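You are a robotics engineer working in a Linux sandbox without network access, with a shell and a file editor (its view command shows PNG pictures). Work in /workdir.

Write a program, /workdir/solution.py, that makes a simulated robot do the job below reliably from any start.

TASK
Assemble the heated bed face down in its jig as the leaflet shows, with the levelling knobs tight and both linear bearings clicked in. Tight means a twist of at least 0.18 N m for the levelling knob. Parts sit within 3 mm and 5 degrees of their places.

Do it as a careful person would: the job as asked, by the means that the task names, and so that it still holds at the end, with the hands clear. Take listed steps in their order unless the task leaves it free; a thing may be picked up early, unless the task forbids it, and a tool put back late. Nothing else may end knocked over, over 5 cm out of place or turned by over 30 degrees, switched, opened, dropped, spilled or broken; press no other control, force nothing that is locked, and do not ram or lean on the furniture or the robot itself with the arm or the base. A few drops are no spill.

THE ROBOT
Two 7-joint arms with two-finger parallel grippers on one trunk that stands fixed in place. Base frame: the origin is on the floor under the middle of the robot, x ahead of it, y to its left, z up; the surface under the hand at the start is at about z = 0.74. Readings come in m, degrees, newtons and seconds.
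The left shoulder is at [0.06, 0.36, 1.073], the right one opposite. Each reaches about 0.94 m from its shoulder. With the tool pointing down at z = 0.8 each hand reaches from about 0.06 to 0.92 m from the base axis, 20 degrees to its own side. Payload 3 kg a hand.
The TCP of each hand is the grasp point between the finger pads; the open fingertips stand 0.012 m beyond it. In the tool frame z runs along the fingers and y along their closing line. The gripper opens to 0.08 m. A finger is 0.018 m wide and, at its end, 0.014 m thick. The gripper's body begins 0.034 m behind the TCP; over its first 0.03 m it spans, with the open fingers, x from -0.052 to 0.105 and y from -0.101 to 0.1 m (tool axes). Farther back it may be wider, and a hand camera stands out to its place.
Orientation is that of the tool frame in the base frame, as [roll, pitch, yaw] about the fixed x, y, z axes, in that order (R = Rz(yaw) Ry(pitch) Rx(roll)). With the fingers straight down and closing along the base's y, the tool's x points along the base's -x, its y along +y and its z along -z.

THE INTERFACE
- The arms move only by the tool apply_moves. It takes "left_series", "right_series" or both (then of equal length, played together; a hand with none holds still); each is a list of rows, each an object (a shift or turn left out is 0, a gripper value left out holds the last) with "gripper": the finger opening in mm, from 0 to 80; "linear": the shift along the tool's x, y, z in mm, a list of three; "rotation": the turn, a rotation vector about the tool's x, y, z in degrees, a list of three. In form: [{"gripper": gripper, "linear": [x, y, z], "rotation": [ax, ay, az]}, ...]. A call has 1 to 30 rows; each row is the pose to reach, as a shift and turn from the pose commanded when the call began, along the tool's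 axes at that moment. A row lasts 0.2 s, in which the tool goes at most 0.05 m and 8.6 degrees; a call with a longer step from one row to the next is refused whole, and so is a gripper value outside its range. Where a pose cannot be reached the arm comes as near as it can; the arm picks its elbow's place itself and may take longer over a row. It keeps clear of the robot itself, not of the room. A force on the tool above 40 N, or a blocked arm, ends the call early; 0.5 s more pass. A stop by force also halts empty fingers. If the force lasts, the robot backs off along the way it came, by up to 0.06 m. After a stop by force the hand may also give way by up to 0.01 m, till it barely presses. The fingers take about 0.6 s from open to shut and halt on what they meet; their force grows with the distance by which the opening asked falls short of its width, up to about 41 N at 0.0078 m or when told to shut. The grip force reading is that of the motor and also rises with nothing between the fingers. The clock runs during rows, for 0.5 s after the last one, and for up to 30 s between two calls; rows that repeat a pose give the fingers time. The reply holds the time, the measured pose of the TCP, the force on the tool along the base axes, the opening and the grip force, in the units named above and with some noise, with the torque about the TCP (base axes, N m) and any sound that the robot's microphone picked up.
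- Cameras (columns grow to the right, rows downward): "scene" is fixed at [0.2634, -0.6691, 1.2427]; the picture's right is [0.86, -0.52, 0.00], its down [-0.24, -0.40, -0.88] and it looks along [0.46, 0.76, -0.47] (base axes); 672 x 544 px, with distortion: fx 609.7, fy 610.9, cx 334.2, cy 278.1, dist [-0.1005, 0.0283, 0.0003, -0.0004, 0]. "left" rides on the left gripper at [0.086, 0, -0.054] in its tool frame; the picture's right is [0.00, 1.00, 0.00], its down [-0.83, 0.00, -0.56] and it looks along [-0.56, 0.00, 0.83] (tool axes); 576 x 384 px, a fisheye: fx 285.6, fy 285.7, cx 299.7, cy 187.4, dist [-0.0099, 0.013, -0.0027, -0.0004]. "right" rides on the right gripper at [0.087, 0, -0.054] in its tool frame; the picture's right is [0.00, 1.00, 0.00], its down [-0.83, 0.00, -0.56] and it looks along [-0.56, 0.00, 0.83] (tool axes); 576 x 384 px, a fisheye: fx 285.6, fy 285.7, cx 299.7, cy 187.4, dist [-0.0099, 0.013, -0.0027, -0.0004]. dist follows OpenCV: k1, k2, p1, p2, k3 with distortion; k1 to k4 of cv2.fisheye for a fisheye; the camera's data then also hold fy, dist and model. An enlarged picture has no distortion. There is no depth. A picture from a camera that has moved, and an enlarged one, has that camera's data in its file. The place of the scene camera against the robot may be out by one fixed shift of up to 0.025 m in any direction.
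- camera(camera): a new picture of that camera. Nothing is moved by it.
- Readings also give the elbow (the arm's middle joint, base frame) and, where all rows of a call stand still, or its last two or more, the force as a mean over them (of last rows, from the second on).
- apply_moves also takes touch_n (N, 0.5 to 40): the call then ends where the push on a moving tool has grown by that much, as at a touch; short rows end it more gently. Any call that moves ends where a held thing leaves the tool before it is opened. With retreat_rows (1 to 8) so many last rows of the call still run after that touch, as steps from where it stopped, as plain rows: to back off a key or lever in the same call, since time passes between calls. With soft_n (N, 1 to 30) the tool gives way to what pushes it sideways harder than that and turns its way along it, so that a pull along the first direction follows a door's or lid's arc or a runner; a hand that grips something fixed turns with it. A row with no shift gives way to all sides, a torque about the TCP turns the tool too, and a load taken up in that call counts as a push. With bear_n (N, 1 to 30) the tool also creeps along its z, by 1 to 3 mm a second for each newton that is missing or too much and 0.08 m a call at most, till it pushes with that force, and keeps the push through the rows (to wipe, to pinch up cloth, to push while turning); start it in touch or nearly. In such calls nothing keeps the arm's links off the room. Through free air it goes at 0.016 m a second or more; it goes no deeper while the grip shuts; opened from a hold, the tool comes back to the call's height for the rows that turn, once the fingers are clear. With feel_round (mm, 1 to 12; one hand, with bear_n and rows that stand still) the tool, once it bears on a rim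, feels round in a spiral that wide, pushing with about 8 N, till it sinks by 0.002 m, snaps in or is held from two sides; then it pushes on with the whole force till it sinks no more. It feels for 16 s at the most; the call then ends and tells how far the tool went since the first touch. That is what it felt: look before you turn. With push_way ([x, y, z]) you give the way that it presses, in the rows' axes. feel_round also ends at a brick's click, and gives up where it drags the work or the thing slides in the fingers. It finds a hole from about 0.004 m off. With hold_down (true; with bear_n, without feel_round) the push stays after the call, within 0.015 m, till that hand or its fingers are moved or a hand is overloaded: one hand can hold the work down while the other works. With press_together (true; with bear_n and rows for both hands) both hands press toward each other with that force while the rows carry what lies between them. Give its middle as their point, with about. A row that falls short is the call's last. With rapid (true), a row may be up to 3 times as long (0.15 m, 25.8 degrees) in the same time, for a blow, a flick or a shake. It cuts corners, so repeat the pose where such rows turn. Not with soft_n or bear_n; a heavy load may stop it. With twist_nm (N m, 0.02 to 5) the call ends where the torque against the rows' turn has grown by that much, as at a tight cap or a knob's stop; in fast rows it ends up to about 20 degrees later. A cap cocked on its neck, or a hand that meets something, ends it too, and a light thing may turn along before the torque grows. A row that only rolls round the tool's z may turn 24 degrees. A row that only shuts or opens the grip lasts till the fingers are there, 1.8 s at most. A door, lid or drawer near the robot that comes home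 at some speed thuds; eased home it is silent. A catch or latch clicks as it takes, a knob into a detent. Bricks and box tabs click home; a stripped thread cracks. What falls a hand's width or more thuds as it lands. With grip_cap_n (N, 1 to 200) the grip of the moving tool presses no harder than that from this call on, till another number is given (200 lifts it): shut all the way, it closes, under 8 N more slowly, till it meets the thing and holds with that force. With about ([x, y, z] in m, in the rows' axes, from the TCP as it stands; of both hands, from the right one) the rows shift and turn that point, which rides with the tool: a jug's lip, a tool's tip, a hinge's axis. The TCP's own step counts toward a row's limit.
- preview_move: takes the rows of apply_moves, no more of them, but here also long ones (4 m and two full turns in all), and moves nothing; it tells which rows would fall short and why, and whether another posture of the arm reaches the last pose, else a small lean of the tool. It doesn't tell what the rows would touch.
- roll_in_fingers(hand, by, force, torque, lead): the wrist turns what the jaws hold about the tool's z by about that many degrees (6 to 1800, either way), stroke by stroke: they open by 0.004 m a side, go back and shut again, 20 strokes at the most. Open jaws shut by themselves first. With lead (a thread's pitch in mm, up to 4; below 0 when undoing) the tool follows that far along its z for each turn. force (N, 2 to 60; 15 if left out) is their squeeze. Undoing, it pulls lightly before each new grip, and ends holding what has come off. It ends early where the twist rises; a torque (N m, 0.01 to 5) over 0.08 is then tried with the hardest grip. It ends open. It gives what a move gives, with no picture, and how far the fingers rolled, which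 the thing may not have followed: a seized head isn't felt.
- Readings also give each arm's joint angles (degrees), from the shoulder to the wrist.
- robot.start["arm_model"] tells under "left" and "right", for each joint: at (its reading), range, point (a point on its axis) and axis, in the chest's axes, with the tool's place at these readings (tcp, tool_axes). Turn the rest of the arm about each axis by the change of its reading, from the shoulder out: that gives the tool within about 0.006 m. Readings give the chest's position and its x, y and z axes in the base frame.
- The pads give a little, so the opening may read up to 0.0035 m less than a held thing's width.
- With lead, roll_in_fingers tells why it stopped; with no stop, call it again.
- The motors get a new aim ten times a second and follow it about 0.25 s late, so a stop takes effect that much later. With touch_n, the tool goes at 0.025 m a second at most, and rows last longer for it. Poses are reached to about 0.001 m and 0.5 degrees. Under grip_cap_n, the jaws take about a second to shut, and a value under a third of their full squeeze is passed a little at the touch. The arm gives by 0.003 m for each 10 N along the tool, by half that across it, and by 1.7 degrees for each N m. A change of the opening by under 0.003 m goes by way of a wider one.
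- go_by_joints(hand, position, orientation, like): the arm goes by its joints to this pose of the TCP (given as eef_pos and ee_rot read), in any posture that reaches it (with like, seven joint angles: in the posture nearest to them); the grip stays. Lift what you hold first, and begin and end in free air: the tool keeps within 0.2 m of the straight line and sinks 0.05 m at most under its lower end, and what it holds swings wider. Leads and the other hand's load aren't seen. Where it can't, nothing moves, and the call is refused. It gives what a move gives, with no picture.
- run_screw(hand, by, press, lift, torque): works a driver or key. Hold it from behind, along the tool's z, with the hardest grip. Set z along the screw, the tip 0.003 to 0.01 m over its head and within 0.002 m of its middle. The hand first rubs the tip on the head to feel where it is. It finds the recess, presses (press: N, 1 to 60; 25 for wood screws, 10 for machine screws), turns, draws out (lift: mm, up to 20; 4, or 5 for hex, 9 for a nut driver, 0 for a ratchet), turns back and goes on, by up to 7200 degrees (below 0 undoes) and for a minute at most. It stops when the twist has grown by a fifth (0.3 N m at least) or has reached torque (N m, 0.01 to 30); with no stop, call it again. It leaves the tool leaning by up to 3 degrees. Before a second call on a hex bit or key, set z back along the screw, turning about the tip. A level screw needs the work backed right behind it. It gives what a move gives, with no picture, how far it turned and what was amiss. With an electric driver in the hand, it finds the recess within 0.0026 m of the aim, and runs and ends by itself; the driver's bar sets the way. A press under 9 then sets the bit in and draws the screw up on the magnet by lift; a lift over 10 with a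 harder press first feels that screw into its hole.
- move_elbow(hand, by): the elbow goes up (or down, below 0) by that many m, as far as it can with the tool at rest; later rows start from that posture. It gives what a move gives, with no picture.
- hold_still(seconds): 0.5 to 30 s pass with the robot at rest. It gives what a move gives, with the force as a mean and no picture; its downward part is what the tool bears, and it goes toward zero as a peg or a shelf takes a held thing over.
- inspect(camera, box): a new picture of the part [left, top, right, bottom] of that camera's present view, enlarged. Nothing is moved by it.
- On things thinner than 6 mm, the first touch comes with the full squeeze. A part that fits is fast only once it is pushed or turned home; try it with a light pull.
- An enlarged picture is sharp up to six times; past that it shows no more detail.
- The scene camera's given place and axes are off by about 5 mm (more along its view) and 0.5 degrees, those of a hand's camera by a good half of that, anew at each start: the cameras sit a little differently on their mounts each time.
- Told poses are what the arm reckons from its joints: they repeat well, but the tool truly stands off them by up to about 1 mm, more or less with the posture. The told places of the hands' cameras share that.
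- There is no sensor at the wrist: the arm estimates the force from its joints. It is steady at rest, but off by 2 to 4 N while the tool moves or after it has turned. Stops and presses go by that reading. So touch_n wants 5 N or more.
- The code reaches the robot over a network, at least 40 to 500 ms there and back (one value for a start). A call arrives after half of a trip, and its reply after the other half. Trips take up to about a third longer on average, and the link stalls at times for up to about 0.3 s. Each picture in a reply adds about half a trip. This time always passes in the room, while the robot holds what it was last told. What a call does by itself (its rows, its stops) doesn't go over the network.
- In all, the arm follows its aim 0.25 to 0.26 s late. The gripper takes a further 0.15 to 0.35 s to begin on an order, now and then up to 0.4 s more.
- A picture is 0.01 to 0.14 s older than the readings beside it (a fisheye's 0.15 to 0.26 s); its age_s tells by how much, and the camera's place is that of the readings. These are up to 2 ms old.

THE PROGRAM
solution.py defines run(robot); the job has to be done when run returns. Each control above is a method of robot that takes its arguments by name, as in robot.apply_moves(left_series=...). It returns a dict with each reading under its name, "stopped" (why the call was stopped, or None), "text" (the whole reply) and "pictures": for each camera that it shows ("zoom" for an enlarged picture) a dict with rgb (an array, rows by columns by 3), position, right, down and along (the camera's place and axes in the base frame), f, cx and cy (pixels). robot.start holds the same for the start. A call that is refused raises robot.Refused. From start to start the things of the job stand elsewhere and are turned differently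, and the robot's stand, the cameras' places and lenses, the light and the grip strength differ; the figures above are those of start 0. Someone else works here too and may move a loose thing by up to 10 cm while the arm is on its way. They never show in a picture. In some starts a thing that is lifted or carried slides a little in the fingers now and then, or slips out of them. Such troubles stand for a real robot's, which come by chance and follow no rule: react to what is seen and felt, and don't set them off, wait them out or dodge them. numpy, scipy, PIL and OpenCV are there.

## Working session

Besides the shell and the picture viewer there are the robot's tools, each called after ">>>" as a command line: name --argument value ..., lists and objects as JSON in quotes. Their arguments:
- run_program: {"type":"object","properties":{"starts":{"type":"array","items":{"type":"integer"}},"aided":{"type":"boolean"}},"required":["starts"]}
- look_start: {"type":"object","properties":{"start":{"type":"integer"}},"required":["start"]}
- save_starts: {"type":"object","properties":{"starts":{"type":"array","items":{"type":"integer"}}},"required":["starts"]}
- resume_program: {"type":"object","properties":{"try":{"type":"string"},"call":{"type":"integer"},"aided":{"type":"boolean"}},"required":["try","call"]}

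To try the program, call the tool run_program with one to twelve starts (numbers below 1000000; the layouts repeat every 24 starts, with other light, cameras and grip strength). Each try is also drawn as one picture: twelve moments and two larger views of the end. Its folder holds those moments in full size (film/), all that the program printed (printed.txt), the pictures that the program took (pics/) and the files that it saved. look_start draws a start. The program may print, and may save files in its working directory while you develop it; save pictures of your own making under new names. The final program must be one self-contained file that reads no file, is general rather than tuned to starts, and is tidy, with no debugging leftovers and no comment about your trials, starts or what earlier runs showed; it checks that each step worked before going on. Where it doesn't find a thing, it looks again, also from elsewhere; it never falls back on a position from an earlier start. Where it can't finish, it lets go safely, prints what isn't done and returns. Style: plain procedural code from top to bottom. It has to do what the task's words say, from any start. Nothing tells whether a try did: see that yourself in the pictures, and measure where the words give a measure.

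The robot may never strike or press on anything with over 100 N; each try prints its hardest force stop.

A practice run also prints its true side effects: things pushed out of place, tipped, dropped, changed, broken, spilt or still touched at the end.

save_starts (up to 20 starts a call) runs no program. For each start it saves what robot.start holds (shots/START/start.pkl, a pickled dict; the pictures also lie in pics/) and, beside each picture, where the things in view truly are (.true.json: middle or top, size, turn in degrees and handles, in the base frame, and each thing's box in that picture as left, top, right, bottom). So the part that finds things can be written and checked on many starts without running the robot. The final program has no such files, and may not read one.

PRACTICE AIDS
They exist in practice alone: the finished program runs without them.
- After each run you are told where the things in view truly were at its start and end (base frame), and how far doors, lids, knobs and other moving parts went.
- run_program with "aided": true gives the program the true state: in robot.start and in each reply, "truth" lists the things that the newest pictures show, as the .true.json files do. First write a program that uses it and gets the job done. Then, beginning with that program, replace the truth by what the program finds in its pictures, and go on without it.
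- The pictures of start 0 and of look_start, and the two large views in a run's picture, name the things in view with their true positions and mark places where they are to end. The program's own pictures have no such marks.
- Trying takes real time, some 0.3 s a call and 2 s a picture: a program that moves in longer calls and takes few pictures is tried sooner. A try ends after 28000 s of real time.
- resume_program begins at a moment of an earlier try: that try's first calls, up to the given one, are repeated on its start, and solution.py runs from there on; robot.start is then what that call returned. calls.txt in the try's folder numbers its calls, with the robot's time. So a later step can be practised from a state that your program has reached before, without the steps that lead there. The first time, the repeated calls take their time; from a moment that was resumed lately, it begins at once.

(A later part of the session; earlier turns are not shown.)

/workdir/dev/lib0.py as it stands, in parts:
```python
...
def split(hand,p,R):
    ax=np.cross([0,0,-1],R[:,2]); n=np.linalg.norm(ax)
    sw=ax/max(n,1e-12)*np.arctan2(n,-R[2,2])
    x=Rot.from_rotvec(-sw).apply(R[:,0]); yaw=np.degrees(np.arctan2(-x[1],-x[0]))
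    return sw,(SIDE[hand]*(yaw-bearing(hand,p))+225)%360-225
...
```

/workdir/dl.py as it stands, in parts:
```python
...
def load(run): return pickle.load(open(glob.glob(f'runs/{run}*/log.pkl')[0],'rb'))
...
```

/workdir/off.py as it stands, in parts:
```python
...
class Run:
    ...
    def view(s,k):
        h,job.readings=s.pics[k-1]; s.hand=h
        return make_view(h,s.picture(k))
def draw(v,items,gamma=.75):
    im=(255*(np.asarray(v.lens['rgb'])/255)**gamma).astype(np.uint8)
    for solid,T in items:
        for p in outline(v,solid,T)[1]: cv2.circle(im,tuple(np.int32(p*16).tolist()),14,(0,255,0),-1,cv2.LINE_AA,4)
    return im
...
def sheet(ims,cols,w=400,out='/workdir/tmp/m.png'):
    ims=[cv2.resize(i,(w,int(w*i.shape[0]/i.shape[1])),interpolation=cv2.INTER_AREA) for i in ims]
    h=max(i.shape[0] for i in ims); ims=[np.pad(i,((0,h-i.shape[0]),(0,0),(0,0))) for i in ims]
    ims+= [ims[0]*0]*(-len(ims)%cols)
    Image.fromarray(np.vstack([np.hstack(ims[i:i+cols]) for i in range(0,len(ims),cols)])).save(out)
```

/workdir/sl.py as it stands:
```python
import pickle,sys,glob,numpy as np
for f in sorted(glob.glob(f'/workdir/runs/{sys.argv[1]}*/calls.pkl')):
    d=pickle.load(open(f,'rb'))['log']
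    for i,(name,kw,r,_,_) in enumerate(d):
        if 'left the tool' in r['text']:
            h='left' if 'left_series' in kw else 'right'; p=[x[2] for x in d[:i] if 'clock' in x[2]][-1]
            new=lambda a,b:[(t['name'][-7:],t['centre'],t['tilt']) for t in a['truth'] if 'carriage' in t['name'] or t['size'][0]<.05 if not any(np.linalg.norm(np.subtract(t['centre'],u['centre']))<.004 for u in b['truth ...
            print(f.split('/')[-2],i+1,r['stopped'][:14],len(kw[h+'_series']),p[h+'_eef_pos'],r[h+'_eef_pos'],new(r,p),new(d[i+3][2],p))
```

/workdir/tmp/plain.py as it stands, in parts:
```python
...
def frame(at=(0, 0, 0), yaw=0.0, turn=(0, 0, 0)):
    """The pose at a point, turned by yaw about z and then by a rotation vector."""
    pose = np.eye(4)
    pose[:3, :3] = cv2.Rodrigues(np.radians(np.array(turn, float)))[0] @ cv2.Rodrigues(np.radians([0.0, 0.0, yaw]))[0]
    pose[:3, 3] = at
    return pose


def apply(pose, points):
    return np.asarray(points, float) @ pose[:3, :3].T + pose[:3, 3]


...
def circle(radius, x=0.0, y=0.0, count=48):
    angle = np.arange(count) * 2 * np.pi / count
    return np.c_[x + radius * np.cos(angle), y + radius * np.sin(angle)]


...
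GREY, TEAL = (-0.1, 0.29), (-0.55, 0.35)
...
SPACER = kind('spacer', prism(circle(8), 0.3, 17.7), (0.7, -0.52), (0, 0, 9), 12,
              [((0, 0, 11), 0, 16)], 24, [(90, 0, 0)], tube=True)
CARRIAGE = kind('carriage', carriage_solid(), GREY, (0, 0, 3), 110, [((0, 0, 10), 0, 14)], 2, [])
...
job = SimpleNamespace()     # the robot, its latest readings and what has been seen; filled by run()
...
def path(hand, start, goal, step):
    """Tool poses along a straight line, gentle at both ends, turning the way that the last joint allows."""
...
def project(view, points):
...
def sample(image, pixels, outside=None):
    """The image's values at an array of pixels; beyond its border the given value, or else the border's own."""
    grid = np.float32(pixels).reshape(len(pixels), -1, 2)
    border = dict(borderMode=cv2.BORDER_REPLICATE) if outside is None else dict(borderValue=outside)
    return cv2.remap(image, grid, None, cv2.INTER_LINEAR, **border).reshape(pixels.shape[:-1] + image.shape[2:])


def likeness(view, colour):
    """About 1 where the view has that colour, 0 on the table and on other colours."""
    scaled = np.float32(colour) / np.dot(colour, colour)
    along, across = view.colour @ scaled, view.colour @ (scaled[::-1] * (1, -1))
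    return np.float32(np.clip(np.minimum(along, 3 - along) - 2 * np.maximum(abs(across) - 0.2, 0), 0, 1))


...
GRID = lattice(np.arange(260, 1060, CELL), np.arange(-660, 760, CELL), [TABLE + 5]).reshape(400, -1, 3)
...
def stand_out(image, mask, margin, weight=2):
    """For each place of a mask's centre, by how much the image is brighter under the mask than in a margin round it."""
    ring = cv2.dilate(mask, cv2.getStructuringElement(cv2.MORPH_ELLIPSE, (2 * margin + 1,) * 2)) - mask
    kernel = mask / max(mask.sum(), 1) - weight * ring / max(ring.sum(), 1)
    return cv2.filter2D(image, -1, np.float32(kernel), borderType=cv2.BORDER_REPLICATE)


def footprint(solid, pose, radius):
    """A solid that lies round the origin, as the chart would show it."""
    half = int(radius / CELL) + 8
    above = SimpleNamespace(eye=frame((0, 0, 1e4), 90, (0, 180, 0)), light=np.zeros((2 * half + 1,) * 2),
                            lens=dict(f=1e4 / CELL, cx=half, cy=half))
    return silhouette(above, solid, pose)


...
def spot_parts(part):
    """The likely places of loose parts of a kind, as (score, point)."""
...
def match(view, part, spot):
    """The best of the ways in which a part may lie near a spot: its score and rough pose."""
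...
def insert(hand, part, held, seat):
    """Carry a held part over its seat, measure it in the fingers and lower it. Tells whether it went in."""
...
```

View /workdir/tmp/m.png

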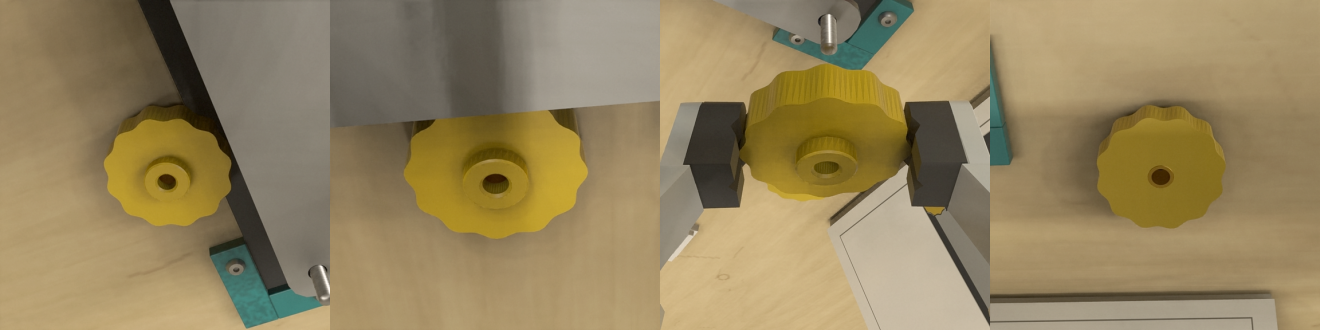

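```bash
cd /workdir && python3 sl.py 016 | cut -c1-250; python3 sl.py 018 | cut -c1-250 | head; cat > tmp/k2.py <<'E'
import sys; sys.path.insert(0,'/workdir')
from off import *
out=[]
for d in sorted(glob.glob('/workdir/runs/01[68]*')):
    r=Run(d.split('/')[-1]); last={}
    for l in open(d+'/trace.txt'):
        m=re.match(r'== call \d+ \((\w+)',l)
        if m: cur=m[1]
        m=re.match(r'\s+fit\d+ pic(\d+) refine<(measure_\w+) at=\[(.*?)\].*q=(.*)',l)
        if m and cur=='knob' and float(m[4])>max(.6,last.get(int(m[1]),(0,))[0]): last[int(m[1])]=(float(m[4]),m[2],np.array(m[3].split(),float))
    for k,(q,w,at) in last.items():
        v=r.view(k); T=frame(at)
        rings=np.array([sample(np.log(v.light),project(v,apply(T,np.c_[circle(rad),np.full(48,13)]))) for rad in np.arange(4.5,11,.5)])
        e=np.median(np.ptp(rings,axis=0))
        out.append((round(float(e),3),d[-7:],k,w[8:],q,at[2]))
out.sort(reverse=True); print(len(out)); 
for o in out[:24]: print(o)
print(np.percentile([o[0] for o in out],[10,50,90]))
E
python3 tmp/k2.py
```

```text
016_start27 124 stopped in row 11 [0.4929, -0.0739, 0.8124] [0.6135, 0.2074, 0.8119] [(' spacer', [0.544, 0.031, 0.748], 90)] [(' spacer', [0.544, 0.031, 0.748], 90)]
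016_start5 870 stopped in row 18 [0.6004, -0.0796, 0.8121] [0.6007, -0.0794, 0.7678] [('bearing', [0.596, -0.081, 0.747], 11)] [('bearing', [0.596, -0.081, 0.747], 11)]
016_start8 39 stopped in row 24 [0.5434, -0.1366, 0.8117] [0.598, -0.0735, 0.8116] [('e guide', [0.575, -0.101, 0.747], 0)] [('e guide', [0.575, -0.101, 0.747], 0)]
016_start8 182 stopped in row 12 [0.8323, 0.1887, 0.8122] [0.728, 0.2268, 0.8124] [(' spacer', [0.846, 0.193, 0.749], 180)] [(' spacer', [0.846, 0.193, 0.749], 180)]
016_start9 193 stopped in row 11 [0.5408, -0.1236, 0.8116] [0.6257, 0.0504, 0.8125] [(' spacer', [0.558, -0.108, 0.748], 90)] [(' spacer', [0.558, -0.108, 0.748], 90)]
302
(0.681, 'start29', 230, 'loose', 0.95, np.float64(738.4))
(0.627, 'start29', 231, 'loose', 0.73, np.float64(737.4))
(0.587, 'start29', 238, 'fitted', 0.98, np.float64(759.6))
(0.562, 'start32', 199, 'loose', 0.98, np.float64(736.6))
(0.538, 'start32', 206, 'fitted', 0.94, np.float64(760.5))
(0.509, 'start32', 198, 'loose', 0.99, np.float64(736.7))
(0.485, '_start2', 95, 'held', 0.67, np.float64(810.0))
(0.467, 'start29', 330, 'loose', 0.76, np.float64(759.4))
(0.46, 'start29', 233, 'fitted', 0.99, np.float64(759.5))
(0.459, 'start29', 334, 'loose', 0.74, np.float64(760.0))
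(0.424, 'start32', 201, 'fitted', 1.0, np.float64(760.4))
(0.4, 'start32', 200, 'held', 0.98, np.float64(795.5))
(0.388, 'start29', 232, 'held', 0.83, np.float64(796.3))
(0.309, 'start35', 268, 'loose', 0.67, np.float64(782.0))
(0.274, '_start2', 99, 'loose', 0.97, np.float64(757.8))
(0.189, '_start2', 100, 'loose', 0.97, np.float64(757.8))
(0.186, '_start2', 93, 'loose', 0.94, np.float64(753.5))
(0.159, '_start6', 141, 'held', 1.0, np.float64(798.4))
(0.144, 'start35', 221, 'loose', 0.99, np.float64(759.5))
(0.144, 'start35', 208, 'loose', 0.86, np.float64(759.7))
(0.139, 'start33', 221, 'held', 0.89, np.float64(796.5))
(0.136, 'start35', 209, 'loose', 0.91, np.float64(759.8))
(0.129, 'start35', 220, 'loose', 1.0, np.float64(759.7))
(0.123, 'start35', 214, 'loose', 0.99, np.float64(752.7))
[0.02 0.04 0.09]
```

```bash
cd /workdir && awk '/== call 670/,/== call 853/' runs/018_start35/trace.txt | grep -v "tighten<" | grep "match\|plan_\|best_spot\|creep<set\|pick(" | cut -c1-220 | head -30; python3 - <<'E'
from off import *
r=Run('018_start35'); ims=[draw(r.view(k),[]) for k in (208,209,210,211,214,220)]
r=Run('016_start2'); ims+=[draw(r.view(k),[]) for k in (93,99)]
sheet(ims,4,330)
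E
```

```text
  > plan_seat(knob, [-70.  70.  24.]y0t0) -> (left, [-70.  70.  24.]y-60t0)
  > best_spot(knob, left, ()) -> [ 652. -118.  745.]
  > match(.., knob, [ 652. -118.  745.]) -> (0.69, [ 652.8 -119.6  753. ]y10t180)
  > plan_grip(left, left, knob, [ 652.5 -119.4  753.4]y13t180, ()) -> pose=[ 650.  -116.7  756.4]y133t148 held=[-1.6  0.   4.5]y0t32 opening=49.50 ready=False
  > pick(left, knob, pose=[ 650.  -116.7  756.4]y133t148 held=[-1.6  0.   4.5]y0t32 opening=49.50 ready=False) -> True
  > plan_set_down(left, left, knob, [-1.6  0.   4.5]y0t32) -> [560.  -65.2 766.1]y90t132
#690 1170 l creep<set_down<take [560.1 -65.3 765.4] F=[2 0 0] Tz=-0.01 g=38.8/34 q=17,-30 
  > best_spot(knob, left, ()) -> [554. -66. 745.]
  > match(.., knob, [554. -66. 745.]) -> (0.79, [547.6 -66.8 760. ]y180t90)
  > plan_grip(left, left, knob, [547.5 -67.2 759.7]y178t90, ()) -> pose=[547.9 -56.5 768.2]y88t148 held=[-4.6  0.  12.8]y-162t122 opening=49.50 ready=False
  > pick(left, knob, pose=[547.9 -56.5 768.2]y88t148 held=[-4.6  0.  12.8]y-162t122 opening=49.50 ready=False) -> True
  > plan_set_down(left, left, knob, [-5.3 -0.4 13.8]y-173t123) -> [560.  -65.2 755.7]y90t132
#710 1202 l creep<set_down<take [559.8 -65.4 754.7] F=[-1  0  1] Tz=-0.08 g=38.6/34 q=16,-30 
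  > best_spot(knob, left, ()) -> [560. -56. 745.]
  > match(.., knob, [560. -56. 745.]) -> (0.77, [560. -56. 753.]y20t180)
  > plan_grip(left, left, knob, [560.  -56.4 752.7]y26t180, ()) -> pose=[558.4 -53.1 755.7]y116t148 held=[-1.6  0.   4.5]y-0t32 opening=49.50 ready=False
  > pick(left, knob, pose=[558.4 -53.1 755.7]y116t148 held=[-1.6  0.   4.5]y-0t32 opening=49.50 ready=False) -> True
  > plan_set_down(left, left, knob, [-2.7 -0.   4.9]y0t33) -> [560.  -65.2 767. ]y90t132
#730 1233 l creep<set_down<take [560.1 -65.3 765.6] F=[ 2 -1  0] Tz=0.46 g=38.8/34 q=16,-30 
  > best_spot(knob, left, ()) -> [562. -64. 745.]
  > match(.., knob, [562. -64. 745.]) -> (0.74, [554.  -66.4 760. ]y180t90)
  > plan_grip(left, left, knob, [554.2 -66.5 759.7]y177t90, ()) -> pose=[554.8 -55.8 768.1]y87t148 held=[-4.6  0.  12.8]y162t122 opening=49.50 ready=False
  > pick(left, knob, pose=[554.8 -55.8 768.1]y87t148 held=[-4.6  0.  12.8]y162t122 opening=49.50 ready=False) -> True
  > plan_set_down(left, left, knob, [-5.7 -0.3 13. ]y168t123) -> [560.  -65.2 755.7]y90t132
#750 1265 l creep<set_down<take [560.1 -64.9 754.6] F=[-1  1  1] Tz=-0.06 g=38.6/34 q=16,-30 
  > best_spot(knob, left, ()) -> [562. -60. 745.]
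  > match(.., knob, [562. -60. 745.]) -> (0.62, [560.4 -59.2 740. ]y10t0)
  > plan_grip(left, left, knob, [560.5 -59.2 739.9]y6t0, ()) -> pose=[560.5 -59.2 753.9]y96t180 held=[-0.  0. 14.]y180t180 opening=49.50 ready=True
  > pick(left, knob, pose=[560.5 -59.2 753.9]y96t180 held=[-0.  0. 14.]y180t180 opening=49.50 ready=True) -> True
```

View /workdir/tmp/m.png

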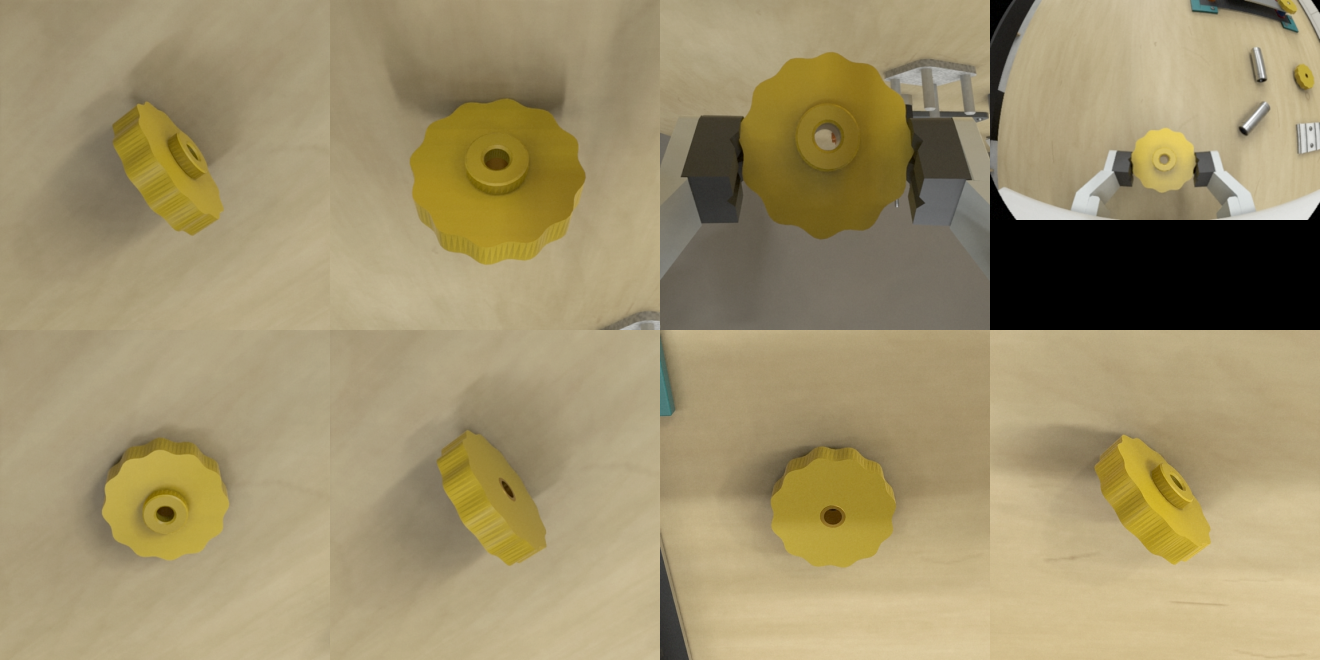

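```bash
cd /workdir && for a in "3 310" "29 116" "33 311"; do set -- $a; awk "/== call $2 /,/FAIL/" runs/018_start$1/trace.txt | sed -n '/DROP/,$p' | grep -v "^#" | cut -c1-250 | head -16; echo; done
```

```text
  DROP spacer 0 [([0.775, 0.121, 0.753], 126.0, 180), ([0.64, 0.123, 0.781], -55.0, 39), ([0.636, 0.261, 0.752], -152.0, 0), ([0.776, 0.261, 0.752], -39.0, 0)]
  > bring(left, spacer, [637.  121.5 743.6]y-75t0) -> False
  fit103 pic122 refine<measure_fitted at=[637.  121.5 743.6] d=[-0. -0.  0.  0. -0.  0.] q=0.00
  > measure_fitted(left, spacer, [637.  121.5 743.6]y-75t0) -> None
  fit111 pic134 measure_bed<fit_part at=[706.3 191.2 739.4] d=[-0.7 -0.3 -1.2  0.   0.   0.1] q=0.92
  > best_spot(spacer, left, ()) -> [638. 112. 745.]
  > match(.., spacer, [638. 112. 745.]) -> (0.38, [655.6 126.6 751. ]y0t90)
  fit112 pic136 refine<measure_loose at=[654.1 126.3 751. ] d=[-0.9 -0.3 -0.  -0.  -0.   3.8] q=0.32
  fit113 pic136 refine<measure_loose at=[652.6 126.3 751.9] d=[-0.5  0.3  1.9 -6.8  0.2  6.4] q=0.40
  > best_spot(spacer, left, ([638. 112. 745.])) -> [658. 116. 745.]
  > match(.., spacer, [658. 116. 745.]) -> (0.39, [662.  126.5 751. ]y10t90)
  fit114 pic138 refine<measure_loose at=[662.  126.1 751. ] d=[ 0.5 -0.2  0.   0.   0.   3.7] q=0.41
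  fit115 pic138 refine<measure_loose at=[661.9 126.3 751.7] d=[-0.3  0.1  0.6  0.6 -0.1 -1.4] q=0.41
  > best_spot(spacer, left, ([638. 112. 745.], [658. 116. 745.])) -> [670. 114. 745.]
  > match(.., spacer, [670. 114. 745.]) -> (0.34, [657.3 126.5 751. ]y20t90)
  fit116 pic140 refine<measure_loose at=[656.3 126.4 751. ] d=[-1.6 -0.2 -0.  -0.  -0.  -4. ] q=0.35

  DROP short spacer 0 [([0.719, 0.122, 0.779], 69.0, 48), ([0.908, -0.115, 0.749], 48.0, 0), ([0.594, 0.036, 0.749], -110.0, 0), ([0.444, 0.091, 0.749], 114.0, 0)]
  > bring(left, short spacer, [723.1 119.9 744.8]y-30t0) -> False
  fit35 pic55 refine<measure_fitted at=[723.1 119.9 744.8] d=[ 0.  0.  0.  0. -0.  0.] q=0.00
  > measure_fitted(left, short spacer, [723.1 119.9 744.8]y-30t0) -> None
  fit42 pic67 measure_bed<fit_part at=[653.7 189.8 739.9] d=[ 0.6 -0.2  1.1 -0.   0.   0.1] q=0.95
  > best_spot(short spacer, left, ()) -> [748. 120. 745.]
  > match(.., short spacer, [748. 120. 745.]) -> (0.06, [725.6 119.3 748. ]y40t90)
  > best_spot(short spacer, left, ([748. 120. 745.])) -> [742. 110. 745.]
  > match(.., short spacer, [742. 110. 745.]) -> (0.11, [726.2 124.5 751. ]y30t90)
  > best_spot(short spacer, left, ([748. 120. 745.], [742. 110. 745.])) -> None
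  > best_spot(short spacer, left, ()) -> [746. 116. 745.]
  > match(.., short spacer, [746. 116. 745.]) -> (0.08, [727.4 123.  748. ]y20t90)
  > best_spot(short spacer, left, ([746. 116. 745.])) -> [744. 112. 745.]
  > match(.., short spacer, [744. 112. 745.]) -> (0.08, [727.5 123.3 748. ]y30t90)
  > best_spot(short spacer, left, ([746. 116. 745.], [744. 112. 745.])) -> [586. 484. 745.]
  > match(.., short spacer, [586. 484. 745.]) -> (0.05, [579.4 477.8 748. ]y160t90)

  DROP spacer 79 [([0.824, 0.17, 0.753], 69.0, 0), ([0.751, 0.237, 0.752], -27.0, 0), ([0.824, 0.311, 0.752], 120.0, 0), ([0.684, 0.31, 0.752], 163.0, 0)]
  > bring(left, spacer, [684.1 170.6 741.9]y-60t0) -> False
  fit94 pic122 refine<measure_fitted at=[684.1 170.6 741.9] d=[ 0. -0.  0.  0.  0.  0.] q=0.00
  > measure_fitted(left, spacer, [684.1 170.6 741.9]y-60t0) -> None
  fit102 pic134 measure_bed<fit_part at=[753.7 240.9 738.7] d=[-0.  -0.1 -0.3  0.  -0.  -0. ] q=0.95
  > best_spot(spacer, left, ()) -> None
  > best_spot(spacer, left, ()) -> None
  > best_spot(spacer, left, ()) -> None
  FAIL spacer dev stop surveys
```

```bash
cd /workdir && for a in "29 951" ; do set -- $a; awk "/== call $2 /,/FAIL/" runs/018_start$1/trace.txt | sed -n '/DROP/,$p' | grep -v "<cross\|measure_fitted\|let_go" | cut -c1-200 | head -24; echo; done;  python3 - <<'E'
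from off import *
import subprocess
r=Run('018_start29'); ims=[draw(r.view(k),[]) for k in (330,331,55)]
r=Run('018_start35'); ims+=[draw(r.view(k),[]) for k in (268,)]
for s,c in ((24,377),(3,449)):
    t=open(f'runs/018_start{s}/trace.txt').read().split(f'== call {c} ')[1].split('DROP')[1]
    print(t[:100])
    k=int(re.search(r'pic(\d+)',t)[1]); r=Run(f'018_start{s}'); ims+=[draw(r.view(k),[]),draw(r.view(k+7),[])]
sheet(ims,4,330)
E
```

```text
  DROP knob 22 [([0.615, 0.103, 0.758], -136.0, 54), ([0.585, 0.261, 0.77], 134.0, 0), ([0.724, 0.12, 0.77], -69.0, 180), ([0.725, 0.26, 0.77], -138.0, 0)]
  > bring(left, knob, [583.5 120.4 763.4]y-60t0) -> False
  fit266 pic296 measure_bed<fit_part at=[654.1 189.9 739.5] d=[ 0.3 -0.1  0.  -0.  -0.   0.1] q=0.65
  > best_spot(knob, left, ()) -> [614.  96. 745.]
  > match(.., knob, [614.  96. 745.]) -> (0.68, [615.9  95.7 760. ]y-160t90)
  fit267 pic298 refine<measure_loose at=[616.2  95.5 760. ] d=[ 0.6 -0.  -0.1 -0.  -0.  -2.4] q=0.56
  fit268 pic298 refine<measure_loose at=[616.2  95.3 759.9] d=[ 0.5 -0.3 -0.1 -0.  -0.  -1.8] q=0.63
  fit269 pic298 refine<measure_loose at=[616.7  95.2 760. ] d=[ 0.9 -0.5 -0.  -0.   0.  -1.3] q=0.60
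  fit270 pic298 refine<measure_loose at=[616.7  95.2 759.2] d=[ 0.3 -0.1 -0.8 -2.2  3.5  0.7] q=0.73
  fit271 pic298 refine<measure_loose at=[617.2  95.4 759.8] d=[ 0.6 -0.  -0.3 -2.4  1.1  2.4] q=0.70
  fit272 pic298 refine<measure_loose at=[616.4  95.2 759.5] d=[ 0.1 -0.1 -0.6  0.6 -5.1  0.7] q=0.75
  > plan_grip(left, left, knob, [616.2  95.3 759.9]y-162t90, ()) -> pose=[612.9 105.4 768.4]y108t148 held=[-4.6  0.  12.8]y-162t122 opening=49.50 ready=False
  fit273 pic299 refine<measure_loose at=[615.8  98.1 759.9] d=[ 0.1  3.  -0.  -0.   0.  -3.9] q=0.21
  fit274 pic299 refine<measure_loose at=[616.6  93.1 760. ] d=[ 0.6 -2.   0.1  0.  -0.  -1.6] q=0.13
  fit275 pic299 refine<measure_loose at=[615.9  96.6 759.9] d=[-0.1  1.4 -0.   0.  -0.  -1.7] q=0.18
  fit276 pic299 refine<measure_loose at=[615.4 101.5 758.9] d=[-0.5  3.3 -1.4 -6.5  2.7  1.1] q=0.18
  fit277 pic299 refine<measure_loose at=[616.2 100.9 758.5] d=[ 0.2  2.6 -1.   1.4  8.4  4. ] q=0.22
  fit278 pic299 refine<measure_loose at=[615.8  99.3 757.9] d=[ 0.2  1.2 -2.6 -6.6 -2.4 -1.5] q=0.24
  > pick(left, knob, pose=[612.9 105.4 768.4]y108t148 held=[-4.6  0.  12.8]y-162t122 opening=49.50 ready=False) -> False
  > best_spot(knob, left, ([614.  96. 745.])) -> [624.  98. 745.]
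  > match(.., knob, [624.  98. 745.]) -> (0.66, [616.3  95.3 760. ]y-160t90)
  fit279 pic302 refine<measure_loose at=[615.9  95.3 759.9] d=[ 0.1  0.2 -0.1 -0.  -0.  -3.9] q=0.68
  fit280 pic302 refine<measure_loose at=[616.4  95.1 759.9] d=[ 0.6 -0.1 -0.1 -0.  -0.  -3.5] q=0.58
  fit281 pic302 refine<measure_loose at=[616.4  95.4 759.9] d=[ 0.5  0.3 -0.1 -0.   0.  -3.9] q=0.63

 carriage 24 [([0.715, 0.194, 0.752], 90.0, 0)]
#396 558 l let_go<bring<fit_part [702.8 127.5 811.4]
 carriage 26 [([0.69, 0.256, 0.763], 91.0, 9)]
#469 630 l let_go<bring<fit_part [709.  183.4 812.5] 
```

View /workdir/tmp/m.png

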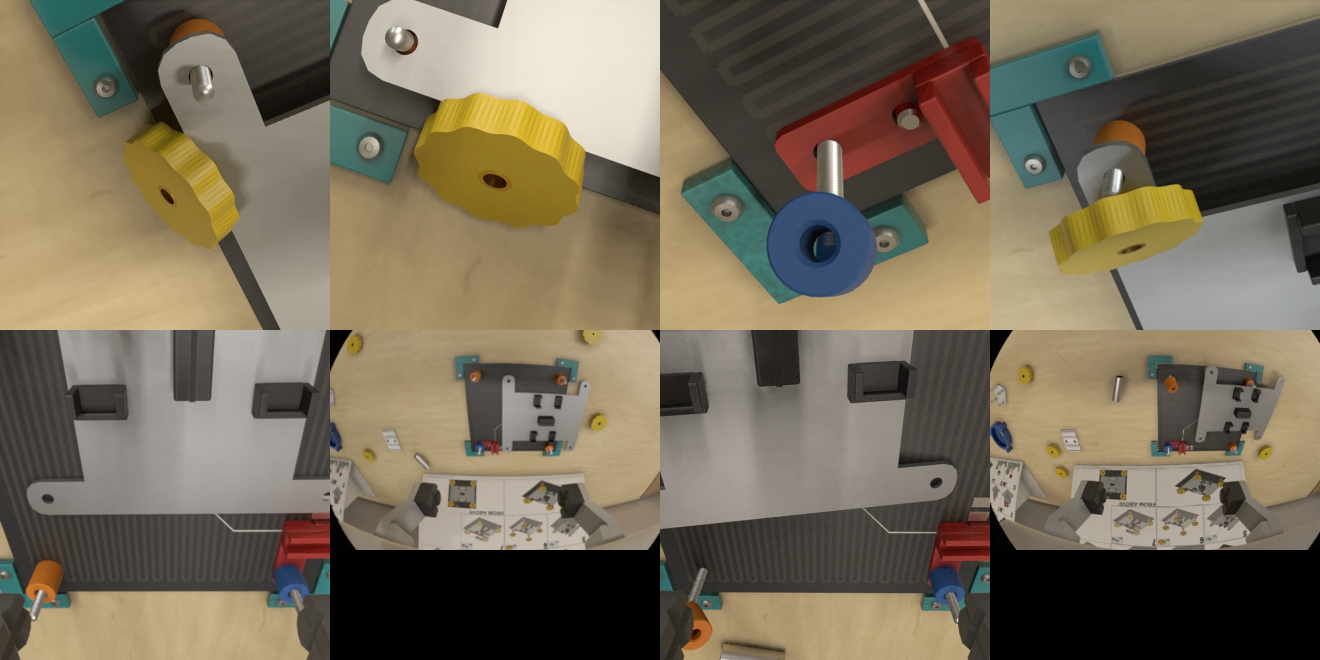

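```bash
cd /workdir && cat > tmp/c2.py <<'E'
import sys; sys.path.insert(0,'/workdir')
from off import *
for d in sorted(glob.glob('/workdir/runs/01[68]*')):
    st=sorted(glob.glob(d+'/state*.pkl'),key=lambda f:int(f.split('state')[1][:-4]))
    s=pickle.load(open(st[0],'rb')); vars(job).update(s)
    ob=abs(apply(inv(job.bed),GRID))[...,:2].max(2)
    sc,spot=max(spot_parts(CARRIAGE),key=itemgetter(0))
    near=(norm(GRID-spot,axis=2)<75)&(likeness(job.chart,GREY)>.6)
    im=likeness(job.chart,SPACER.colour); so=stand_out(im,footprint(SPACER.solid,frame(-SPACER.middle),12),6)
    print(d[-11:],'bed',np.percentile(job.chart.light[ob<85],[10,50,90]),'like',np.median(likeness(job.chart,GREY)[ob<85]).round(2),'car',np.percentile(job.chart.light[near],[25,50,90]),'patch',so[ob<15].max().round(2), 'sp',np.sort([x[0] for x in spot_parts(SPACER)])[::-1][:5])
E
python3 tmp/c2.py
```

```text
/016_start1 bed [0.47 0.58 0.67] like 0.91 car [0.81 0.88 1.37] patch 0.24 sp [0.64 0.57 0.53]
016_start10 bed [0.39 0.46 0.53] like 0.92 car [1.02 1.12 1.27] patch 0.32 sp [0.6  0.55 0.55]
016_start11 bed [0.42 0.49 0.55] like 0.9 car [0.96 1.15 1.35] patch 0.35 sp [0.64 0.63 0.54]
/016_start2 bed [0.35 0.41 0.48] like 0.86 car [0.87 0.99 1.09] patch 0.33 sp [0.6  0.57 0.55]
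016_start27 bed [0.36 0.43 0.5 ] like 0.77 car [0.76 1.02 1.24] patch 0.34 sp [0.65 0.61 0.6 ]
/016_start4 bed [0.37 0.48 0.56] like 0.91 car [0.89 1.05 1.27] patch 0.31 sp [0.64 0.64 0.53]
/016_start5 bed [0.36 0.43 0.53] like 0.88 car [0.93 1.   1.12] patch 0.36 sp [0.62 0.6  0.47]
/016_start6 bed [0.39 0.48 0.61] like 0.93 car [1.06 1.19 1.66] patch 0.41 sp [0.67 0.64 0.6 ]
/016_start7 bed [0.5  0.69 0.85] like 0.94 car [1.14 1.31 1.54] patch 0.21 sp [0.54 0.53 0.49]
/016_start8 bed [0.37 0.44 0.51] like 0.88 car [0.97 1.14 1.39] patch 0.32 sp [0.58 0.53 0.52]
/016_start9 bed [0.37 0.43 0.53] like 0.78 car [1.03 1.09 1.24] patch 0.39 sp [0.6  0.55 0.51]
018_start24 bed [0.39 0.46 0.54] like 0.91 car [0.92 0.98 1.16] patch 0.32 sp [0.62 0.61 0.55]
018_start29 bed [0.42 0.5  0.61] like 0.81 car [1.18 1.32 1.48] patch 0.39 sp [0.63 0.62 0.49 0.13]
/018_start3 bed [0.43 0.51 0.61] like 0.78 car [0.91 1.2  1.61] patch 0.35 sp [0.59 0.48 0.43]
018_start32 bed [0.39 0.46 0.54] like 0.86 car [0.98 1.17 1.48] patch 0.33 sp [0.6  0.52 0.52]
018_start33 bed [0.36 0.42 0.53] like 0.87 car [0.99 1.06 1.22] patch 0.42 sp [0.6  0.58 0.55]
018_start35 bed [0.38 0.44 0.49] like 0.88 car [0.88 1.01 1.22] patch 0.34 sp [0.65 0.62 0.59]
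```

```bash
cd /workdir && for a in "29 1099" "33 969"; do set -- $a; awk "/== call $2 /,/== call 1245/" runs/018_start$1/trace.txt | sed -n '/DROP/,$p' | grep -v "<cross\|measure_fitted\|let_go" | cut -c1-190 | head -20; echo; done; grep -B8 -A12 "pop" runs/018_start29/trace.txt | cut -c1-220; awk "/== call 1021 /,/FAIL/" runs/018_start35/trace.txt | sed -n '/DROP/,$p' | grep -v "<cross\|let_go" | cut -c1-190 | head -22
```

```text
  DROP bearing 45 [([0.639, 0.154, 0.771], 84.0, 48), ([0.687, -0.165, 0.747], -1.0, 0)]
  > bring(left, bearing, [690.5 189.6 773.9]y-90t0) -> False
  > spot_stray((.., ..), (.., ..)) -> [638.  162.  771.5]y90t0
  > plan_grip(left, None, bearing, [638.  162.  771.5]y90t0, ()) -> pose=[642. 162. 780.]y180t145 held=[-1.6  0.   9.3]y-90t145 opening=54.50 ready=False
#1134 1751 l pick<retrieve_bearing<fit_part [642.1 162.  837.5] F=[ 4 -1  4] Tz=-0.29 g=54.8/0 q=-125,36 
#1135 1752 l fly<pick<retrieve_bearing [641.9 161.9 802.2] F=[ 4 -1  2] Tz=-0.31 g=54.8/0 q=-126,36 
#1136 1754 l creep<pick<retrieve_bearing [643.1 161.7 789.2] F=[0 1 3] Tz=0.19 g=54.8/1 q=-124,37 !! stopped in row 8 (left hand): touch
  > pick(left, bearing, pose=[642. 162. 780.]y180t145 held=[-1.6  0.   9.3]y-90t145 opening=54.50 ready=False) -> False
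  > spot_stray((.., ..), (.., ..)) -> [636.  156.  771.5]y80t0
  > plan_grip(left, None, bearing, [636.  156.  771.5]y80t0, ([642. 162. 780.]y180t145)) -> pose=[622.2 158.4 777.2]y80t180 held=[0.  0.  5.7]y180t180 opening=52.50 ready=False
#1146 1769 l pick<retrieve_bearing<fit_part [621.6 158.3 835.2] F=[-4  0 -1] Tz=0.24 g=52.7/0 q=-110,-40 
#1147 1770 l fly<pick<retrieve_bearing [622.1 158.6 799.1] F=[-4  0  0] Tz=0.31 g=52.7/0 q=-113,-40 
#1148 1772 l creep<pick<retrieve_bearing [622.5 158.  776.7] F=[-1  1  0] Tz=-0.07 g=52.7/0 q=-116,-39 
#1149 1778 l pick<retrieve_bearing<fit_part [622.7 158.2 777. ] F=[ 1  0 -1] Tz=-0.05 g=35.5/41 q=-116,-39 
  > pick(left, bearing, pose=[622.2 158.4 777.2]y80t180 held=[0.  0.  5.7]y180t180 opening=52.50 ready=False) -> False
  > spot_stray((.., ..), (.., ..)) -> [634.  158.  771.5]y80t0
  > plan_grip(left, None, bearing, [634.  158.  771.5]y80t0, ([642. 162. 780.]y180t145, [622.2 158.4 777.2]y80t180)) -> pose=[619.8 158.1 779.4]y80t160 held=[-0.4  0.   8.2]y-180t160 opening
#1159 1795 l pick<retrieve_bearing<fit_part [619.4 158.5 837.2] F=[ 0 -2  0] Tz=0.03 g=52.0/0 q=-114,-33 
#1160 1796 l fly<pick<retrieve_bearing [620.2 157.7 801.6] F=[-1  0  1] Tz=-0.06 g=52.0/0 q=-118,-32 
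#1161 1798 l creep<pick<retrieve_bearing [619.8 157.6 778.9] F=[0 0 0] Tz=0.04 g=52.0/0 q=-120,-31 

  DROP bearing 38 [([0.792, 0.24, 0.774], 90.0, 18), ([0.722, 0.189, 0.771], 91.0, 1)]
  > bring(left, bearing, [716.6 240.1 773.5]y-90t0) -> False
  > spot_stray((.., ..), (.., ..)) -> [722.  188.  771.5]y90t0
  > plan_grip(left, None, bearing, [722.  188.  771.5]y90t0, ()) -> pose=[722.  182.8 779.7]y90t132 held=[-2.6  0.   9.4]y-180t132 opening=24.50 ready=False
#1003 1674 l pick<retrieve_bearing<fit_part [721.8 182.5 838.1] F=[-1  0  0] Tz=-0.12 g=24.5/0 q=-35,-60 
#1004 1675 l fly<pick<retrieve_bearing [721.9 183.2 801.7] F=[1 1 0] Tz=-0.07 g=24.5/0 q=-34,-58 
#1005 1677 l creep<pick<retrieve_bearing [722.1 182.9 791.5] F=[0 0 1] Tz=0.17 g=24.6/0 q=-35,-58 !! stopped in row 7 (left hand): touch
  > pick(left, bearing, pose=[722.  182.8 779.7]y90t132 held=[-2.6  0.   9.4]y-180t132 opening=24.50 ready=False) -> False
  > spot_stray((.., ..), (.., ..)) -> [722.  192.  771.5]y90t0
  > plan_grip(left, None, bearing, [722.  192.  771.5]y90t0, ([722.  182.8 779.7]y90t132)) -> pose=[722.  189.6 779.4]y90t160 held=[-0.4  0.   8.2]y-180t160 opening=24.50 ready=False
#1015 1695 l pick<retrieve_bearing<fit_part [721.5 189.4 838. ] F=[ 0  0 -1] Tz=0.08 g=24.0/0 q=-29,-72 
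#1016 1696 l fly<pick<retrieve_bearing [722.4 190.  800.9] F=[-1  0 -1] Tz=0.08 g=24.0/0 q=-28,-71 
#1017 1698 l creep<pick<retrieve_bearing [722.4 189.2 791.5] F=[0 0 1] Tz=0.11 g=24.2/0 q=-27,-71 !! stopped in row 7 (left hand): touch
  > pick(left, bearing, pose=[722.  189.6 779.4]y90t160 held=[-0.4  0.   8.2]y-180t160 opening=24.50 ready=False) -> False
  > spot_stray((.., ..), (.., ..)) -> [722.  188.  771.5]y90t0
  > plan_grip(left, None, bearing, [722.  188.  771.5]y90t0, ([722.  182.8 779.7]y90t132, [722.  189.6 779.4]y90t160)) -> pose=[695.  188.  777.2]y90t180 held=[0.  0.  5.7]y-180t180 opening=
#1027 1716 l pick<retrieve_bearing<fit_part [694.6 188.8 835. ] F=[0 0 0] Tz=0.27 g=79.4/0 q=-20,-86 
#1028 1717 l fly<pick<retrieve_bearing [694.4 188.7 799.4] F=[0 0 1] Tz=0.22 g=79.4/0 q=-18,-87 
#1029 1719 l creep<pick<retrieve_bearing [694.9 188.5 777. ] F=[ 0 -1  0] Tz=-0.14 g=79.4/0 q=-17,-87 
#1030 1721 l pick<retrieve_bearing<fit_part [703.5 198.3 780.7] F=[21 13  0] Tz=0.16 g=19.0/34 q=-19,-87 

  fit348 pic388 refine<measure_held at=[689.5 190.7 805.6] d=[ 0.3 -0.1  0.2 -0.   0.3 -0.2] q=1.00
#1236 1921 l fly<insert<insert [690.5 189.6 793.6] F=[ 0  1 -1] Tz=0.05 g=13.8/41 q=-8,-81 
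#1237 1924 l creep<click_in<insert [691.1 189.  783.4] F=[0 0 0] Tz=-0.03 g=13.8/41 q=-7,-82 !! stopped in row 7 (left hand): touch
#1238 1925 l creep<click_in<insert [691.4 189.8 781.8] F=[ 0 -1  1] Tz=-0.02 g=13.8/41 q=-7,-82 !! stopped in row 5 (left hand): touch
#1239 1928 l stir<click_in<insert [691.8 190.3 781.3] F=[0 1 8] Tz=-0.05 g=13.8/41 q=-8,-80 
#1240 1930 l creep<click_in<insert [692.  190.3 780.9] F=[-2  2 12] Tz=0.13 g=13.8/41 q=-8,-80 !! heard: snap
  > click_in(left, [690.  190.1 780.1]y90t180) -> True
  > insert(left, bearing, [0.  0.  5.7]y-180t180, [689.9 190.4 774.1]y-90t0) -> True
#1241 1931 l let_go<bring<fit_part [692.  190.3 780.8] F=[0 0 0] Tz=0.09 g=18.7/0 q=-8,-80 !! heard: pop
#1242 1933 l fly<let_go<bring [692.4 190.8 835.4] F=[0 2 0] Tz=-0.14 g=18.7/0 q=-8,-80 
#1243 1934 l let_go<bring<fit_part [691.9 190.  835.4] F=[0 1 0] Tz=-0.12 g=79.5/0 q=-8,-79 
  > bring(left, bearing, [689.9 190.4 774.1]y-90t0) -> True
#1244 1935 l fly<cross<travel [690.5 189.4 834.3] F=[-1  1  0] Tz=0.01 g=79.5/0 q=-8,-79 
  fit349 pic389 refine<measure_fitted at=[691.1 189.9 774.3] d=[ 0.5  1.2  0.1 -0.  -0.  -2.3] q=0.82
  fit350 pic389 refine<measure_fitted at=[691.4 193.1 775.9] d=[-2.8  1.5 -3.3  0.1  6.3 -1.2] q=0.72
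  > measure_fitted(left, bearing, [689.9 190.4 774.1]y-90t0) -> [691.1 189.9 774.3]y-92t0
  > fit_part(bearing, [37.   0.  34.5]y-90t0) -> None
== call 1245 (bearing, [-37.    0.   34.5]y-90t0)
  > plan_seat(bearing, [-37.    0.   34.5]y-90t0) -> (left, [-37.    0.   34.5]y-90t0)
#1246 1938 l fly<cross<travel [653.4 190.  909.2] F=[ 3  0 -2] Tz=-0.29 g=79.5/0 q=-27,5 
#1248 1942 l fly<cross<travel [653.3 190.4 910.2] F=[0 0 1] Tz=-0.05 g=79.5/0 q=-12,-78 
  DROP bearing 0 [([0.743, 0.24, 0.774], -91.0, 13), ([0.67, 0.24, 0.774], -90.0, 11)]
  > bring(left, bearing, [670.2 239.8 773.5]y-90t0) -> False
  fit345 pic315 refine<measure_fitted at=[670.1 239.4 773.6] d=[ 0.3 -0.2  0.1 -0.   0.3  0. ] q=0.72
  fit346 pic315 refine<measure_fitted at=[670.2 241.8 774.7] d=[-2.  -0.1 -3.8  0.   5.3  0.3] q=0.74
  > measure_fitted(left, bearing, [670.2 239.8 773.5]y-90t0) -> [670.1 239.4 773.6]y-90t0
  fit348 pic319 measure_bed<fit_part at=[707.2 239.5 739.1] d=[-0.1 -0.2  0.1  0.  -0.  -0. ] q=0.67
#1054 1771 l mend<fit_part<fit_part [707.2 239.4 889. ] F=[1 1 0] Tz=0.16 g=22.0/0 q=38,-62 
#1055 1773 l fly<mend<fit_part [670.5 239.3 801.3] F=[ 0  0 -1] Tz=0.08 g=22.0/0 q=32,-57 
#1056 1775 l creep<mend<fit_part [670.1 239.5 779.7] F=[ 1 -1  0] Tz=0.13 g=22.0/0 q=30,-56 
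#1057 1776 l mend<fit_part<fit_part [669.1 239.6 779.8] F=[-4  1  0] Tz=0.04 g=13.9/34 q=30,-56 !! heard: snap
#1058 1778 l creep<click_in<mend [669.2 239.6 779.8] F=[-6  0  8] Tz=0.02 g=13.9/34 q=31,-56 
#1059 1779 l creep<click_in<mend [669.2 239.6 779.8] F=[-8  1 13] Tz=-0.07 g=13.9/34 q=31,-56 
#1060 1782 l stir<click_in<mend [669.2 239.6 779.8] F=[-7  0 11] Tz=-0.01 g=13.9/34 q=31,-56 
#1061 1784 l creep<click_in<mend [669.2 239.6 779.8] F=[-9  1 12] Tz=-0.04 g=13.9/34 q=31,-56 
#1062 1787 l stir<click_in<mend [669.2 239.6 779.8] F=[-8  2  9] Tz=-0.13 g=13.9/34 q=31,-56 
#1063 1788 l creep<click_in<mend [669.1 239.6 779.8] F=[-1  0  1] Tz=0.04 g=13.9/34 q=30,-56 !! stopped in row 5 (left hand): touch
  > click_in(left, [670.2 239.6 779.3]y90t180) -> False
  > mend(left, bearing, [670.1 239.4 773.6]y-90t0, [670.2 239.6 773.6]y-90t0) -> False
  fit349 pic320 refine<measure_fitted at=[669.9 239.1 773.7] d=[ 0.5 -0.2  0.2 -0.   0.2  0.2] q=0.80
  fit350 pic320 refine<measure_fitted at=[670.7 242.2 775.6] d=[-2.7  0.5 -3.  -0.1  6.3  1.8] q=0.68
  > measure_fitted(left, bearing, [670.2 239.6 773.6]y-90t0) -> [669.9 239.1 773.7]y-90t0
  fit352 pic324 measure_bed<fit_part at=[706.9 239.4 739.1] d=[-0.2 -0.1  0.   0.   0.   0. ] q=0.67
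```

```bash
cd /workdir && python3 - <<'E'
import glob,re,numpy as np
for d in sorted(glob.glob('runs/01[68]*')):
    cur=[];s=''
    for l in open(d+'/trace.txt'):
        if '<click_in' in l or 'fly<insert' in l:
            if 'fly<insert' in l: cur=[]
            m=re.search(r'\[(.*?)\] F=\[(.*?)\]',l); cur.append((np.array(m[1].split(),float),m[2].split()[2],'S'*('snap' in l)+'t'*('touch' in l)+'~'*('stir' in l)))
        if '> click_in' in l:
            e=np.array(re.search(r'\[(.*?)\]',l)[1].split(),float)
            s+=' || '+' '.join(f"({','.join(f'{v:.1f}' for v in p-e)})F{f}{t}" for p,f,t in cur); cur=[]
    print(d[-7:],s[:260])
E
python3 - <<'E'
import pickle,numpy as np
d=pickle.load(open('/workdir/runs/018_start29/calls.pkl','rb'))['log']
for n in range(1236,1245):
    r=d[n-1][2]; print(n,r.get('heard'),[(t['centre'],t['yaw'],t['tilt']) for t in r['truth'] if 'bearing' in t['name'] or 'carriage' in t['name'] or t['name']=='heated bed'],r['left_ee_rot'])
E
```

```text
_start1  || (-0.5,-0.3,14.5)F-2 (0.2,-0.2,0.1)F6S || (-0.7,-0.5,13.9)F1 (0.3,-0.4,0.5)F6S
start10  || (-0.5,0.4,14.1)F0 (0.8,0.1,0.2)F4S || (-0.3,-0.1,14.4)F0 (0.7,0.7,0.1)F6S
start11  || (0.2,-0.2,14.3)F-1 (0.5,0.3,0.3)F6S || (-0.1,0.0,13.8)F0 (0.3,0.0,0.8)F8S
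_start2  || (0.3,-0.1,14.0)F-1 (0.6,1.2,0.5)F0St || (-0.3,0.5,14.7)F0 (-0.2,0.8,0.7)F0St
start27 
_start4  || (-0.4,-0.4,13.8)F0 (-0.6,0.0,-0.1)F6S || (0.2,-0.1,13.8)F-1 (-0.1,0.5,0.0)F0St
_start5  || (0.3,-0.1,13.6)F1 (0.3,-0.7,0.2)F5S || (-0.1,0.1,13.8)F-1 (0.2,-0.3,-0.1)F7S
_start6  || (-0.5,-0.3,13.9)F0 (0.3,-0.3,-0.1)F5S || (-0.2,-0.6,14.1)F1 (0.6,0.0,0.2)F4S
_start7  || (0.1,0.1,13.3)F0 (0.3,0.1,0.2)F5S || (-0.4,0.3,14.2)F0 (0.1,0.1,0.2)F5S
_start8 
_start9  || (0.1,0.4,13.5)F-1 (0.2,-0.5,0.6)F6S || (-0.6,-0.5,14.3)F0 (-0.2,-0.2,0.6)F8S
start24 
start29  || (0.5,-0.5,13.5)F-1 (1.1,-1.1,3.3)F0t (1.4,-0.3,1.7)F1t (1.8,0.2,1.2)F8~ (2.0,0.2,0.8)F12S
_start3 
start32  || (-108.0,-68.8,17.9)F1 (0.1,0.0,0.6)F6S || (0.1,-0.4,13.8)F0 (0.6,-0.2,-0.1)F2S
start33  || (0.1,-0.2,14.1)F-1 (1.0,0.0,0.0)F4S || (0.6,-0.1,14.5)F0 (0.6,0.7,1.1)F6S
start35  || (-105.1,70.5,15.2)F0 (-0.2,-0.5,-0.4)F4S || (-1.0,0.0,0.5)F8 (-1.0,0.0,0.5)F13 (-1.0,0.0,0.5)F11~ (-1.0,0.0,0.5)F12 (-1.0,0.0,0.5)F9~ (-1.1,0.0,0.5)F1t || (-1.0,-0.3,0.2)F6 (-1.0,-0.3,0.2)F12 (-0.9,-0.3,0.2)F11~ (-0.9,-0.3,0.2)F12 (-0.9,-0.3,0.1)F10~ (-1.0
1236 None [([0.655, 0.191, 0.77], 90.0, 0), ([0.635, 0.155, 0.771], 81.0, 79), ([0.69, 0.19, 0.788], -90.0, 15), ([0.654, 0.191, 0.758], -90.0, 0)] [-179.8, 0.3, 89.7]
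1237 None [([0.655, 0.191, 0.77], 90.0, 0), ([0.635, 0.155, 0.771], 81.0, 79), ([0.691, 0.189, 0.777], -90.0, 15), ([0.654, 0.191, 0.758], -90.0, 0)] [-180.0, 0.7, 89.6]
1238 None [([0.655, 0.191, 0.77], 90.0, 0), ([0.635, 0.155, 0.771], 82.0, 79), ([0.691, 0.19, 0.776], -91.0, 15), ([0.654, 0.191, 0.758], -90.0, 0)] [179.7, 0.8, 89.5]
1239 None [([0.655, 0.191, 0.77], 90.0, 0), ([0.636, 0.155, 0.771], 81.0, 79), ([0.692, 0.19, 0.776], -90.0, 14), ([0.655, 0.191, 0.758], -90.0, 0)] [179.8, 0.0, 90.0]
1240 snap [([0.655, 0.191, 0.77], 90.0, 0), ([0.636, 0.154, 0.771], 81.0, 79), ([0.692, 0.19, 0.775], -90.0, 14), ([0.655, 0.191, 0.758], -90.0, 0)] [179.8, -0.1, 90.1]
1241 pop [([0.655, 0.191, 0.77], 90.0, 0), ([0.636, 0.154, 0.771], 81.0, 79), ([0.692, 0.19, 0.774], -90.0, 11), ([0.655, 0.191, 0.758], -90.0, 0)] [179.8, -0.1, 90.1]
1242 None [([0.655, 0.191, 0.77], 90.0, 0), ([0.636, 0.154, 0.771], 81.0, 79), ([0.692, 0.19, 0.774], -90.0, 11), ([0.655, 0.191, 0.758], -90.0, 0)] [179.8, -0.1, 90.1]
1243 None [([0.655, 0.191, 0.77], 90.0, 0), ([0.636, 0.154, 0.771], 81.0, 79), ([0.692, 0.19, 0.774], -90.0, 11), ([0.655, 0.191, 0.758], -90.0, 0)] [179.8, -0.1, 90.1]
1244 None [([0.655, 0.191, 0.77], 90.0, 0), ([0.636, 0.154, 0.771], 81.0, 79), ([0.692, 0.19, 0.774], -90.0, 11), ([0.655, 0.191, 0.758], -90.0, 0)] [179.8, -0.1, 90.1]
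```

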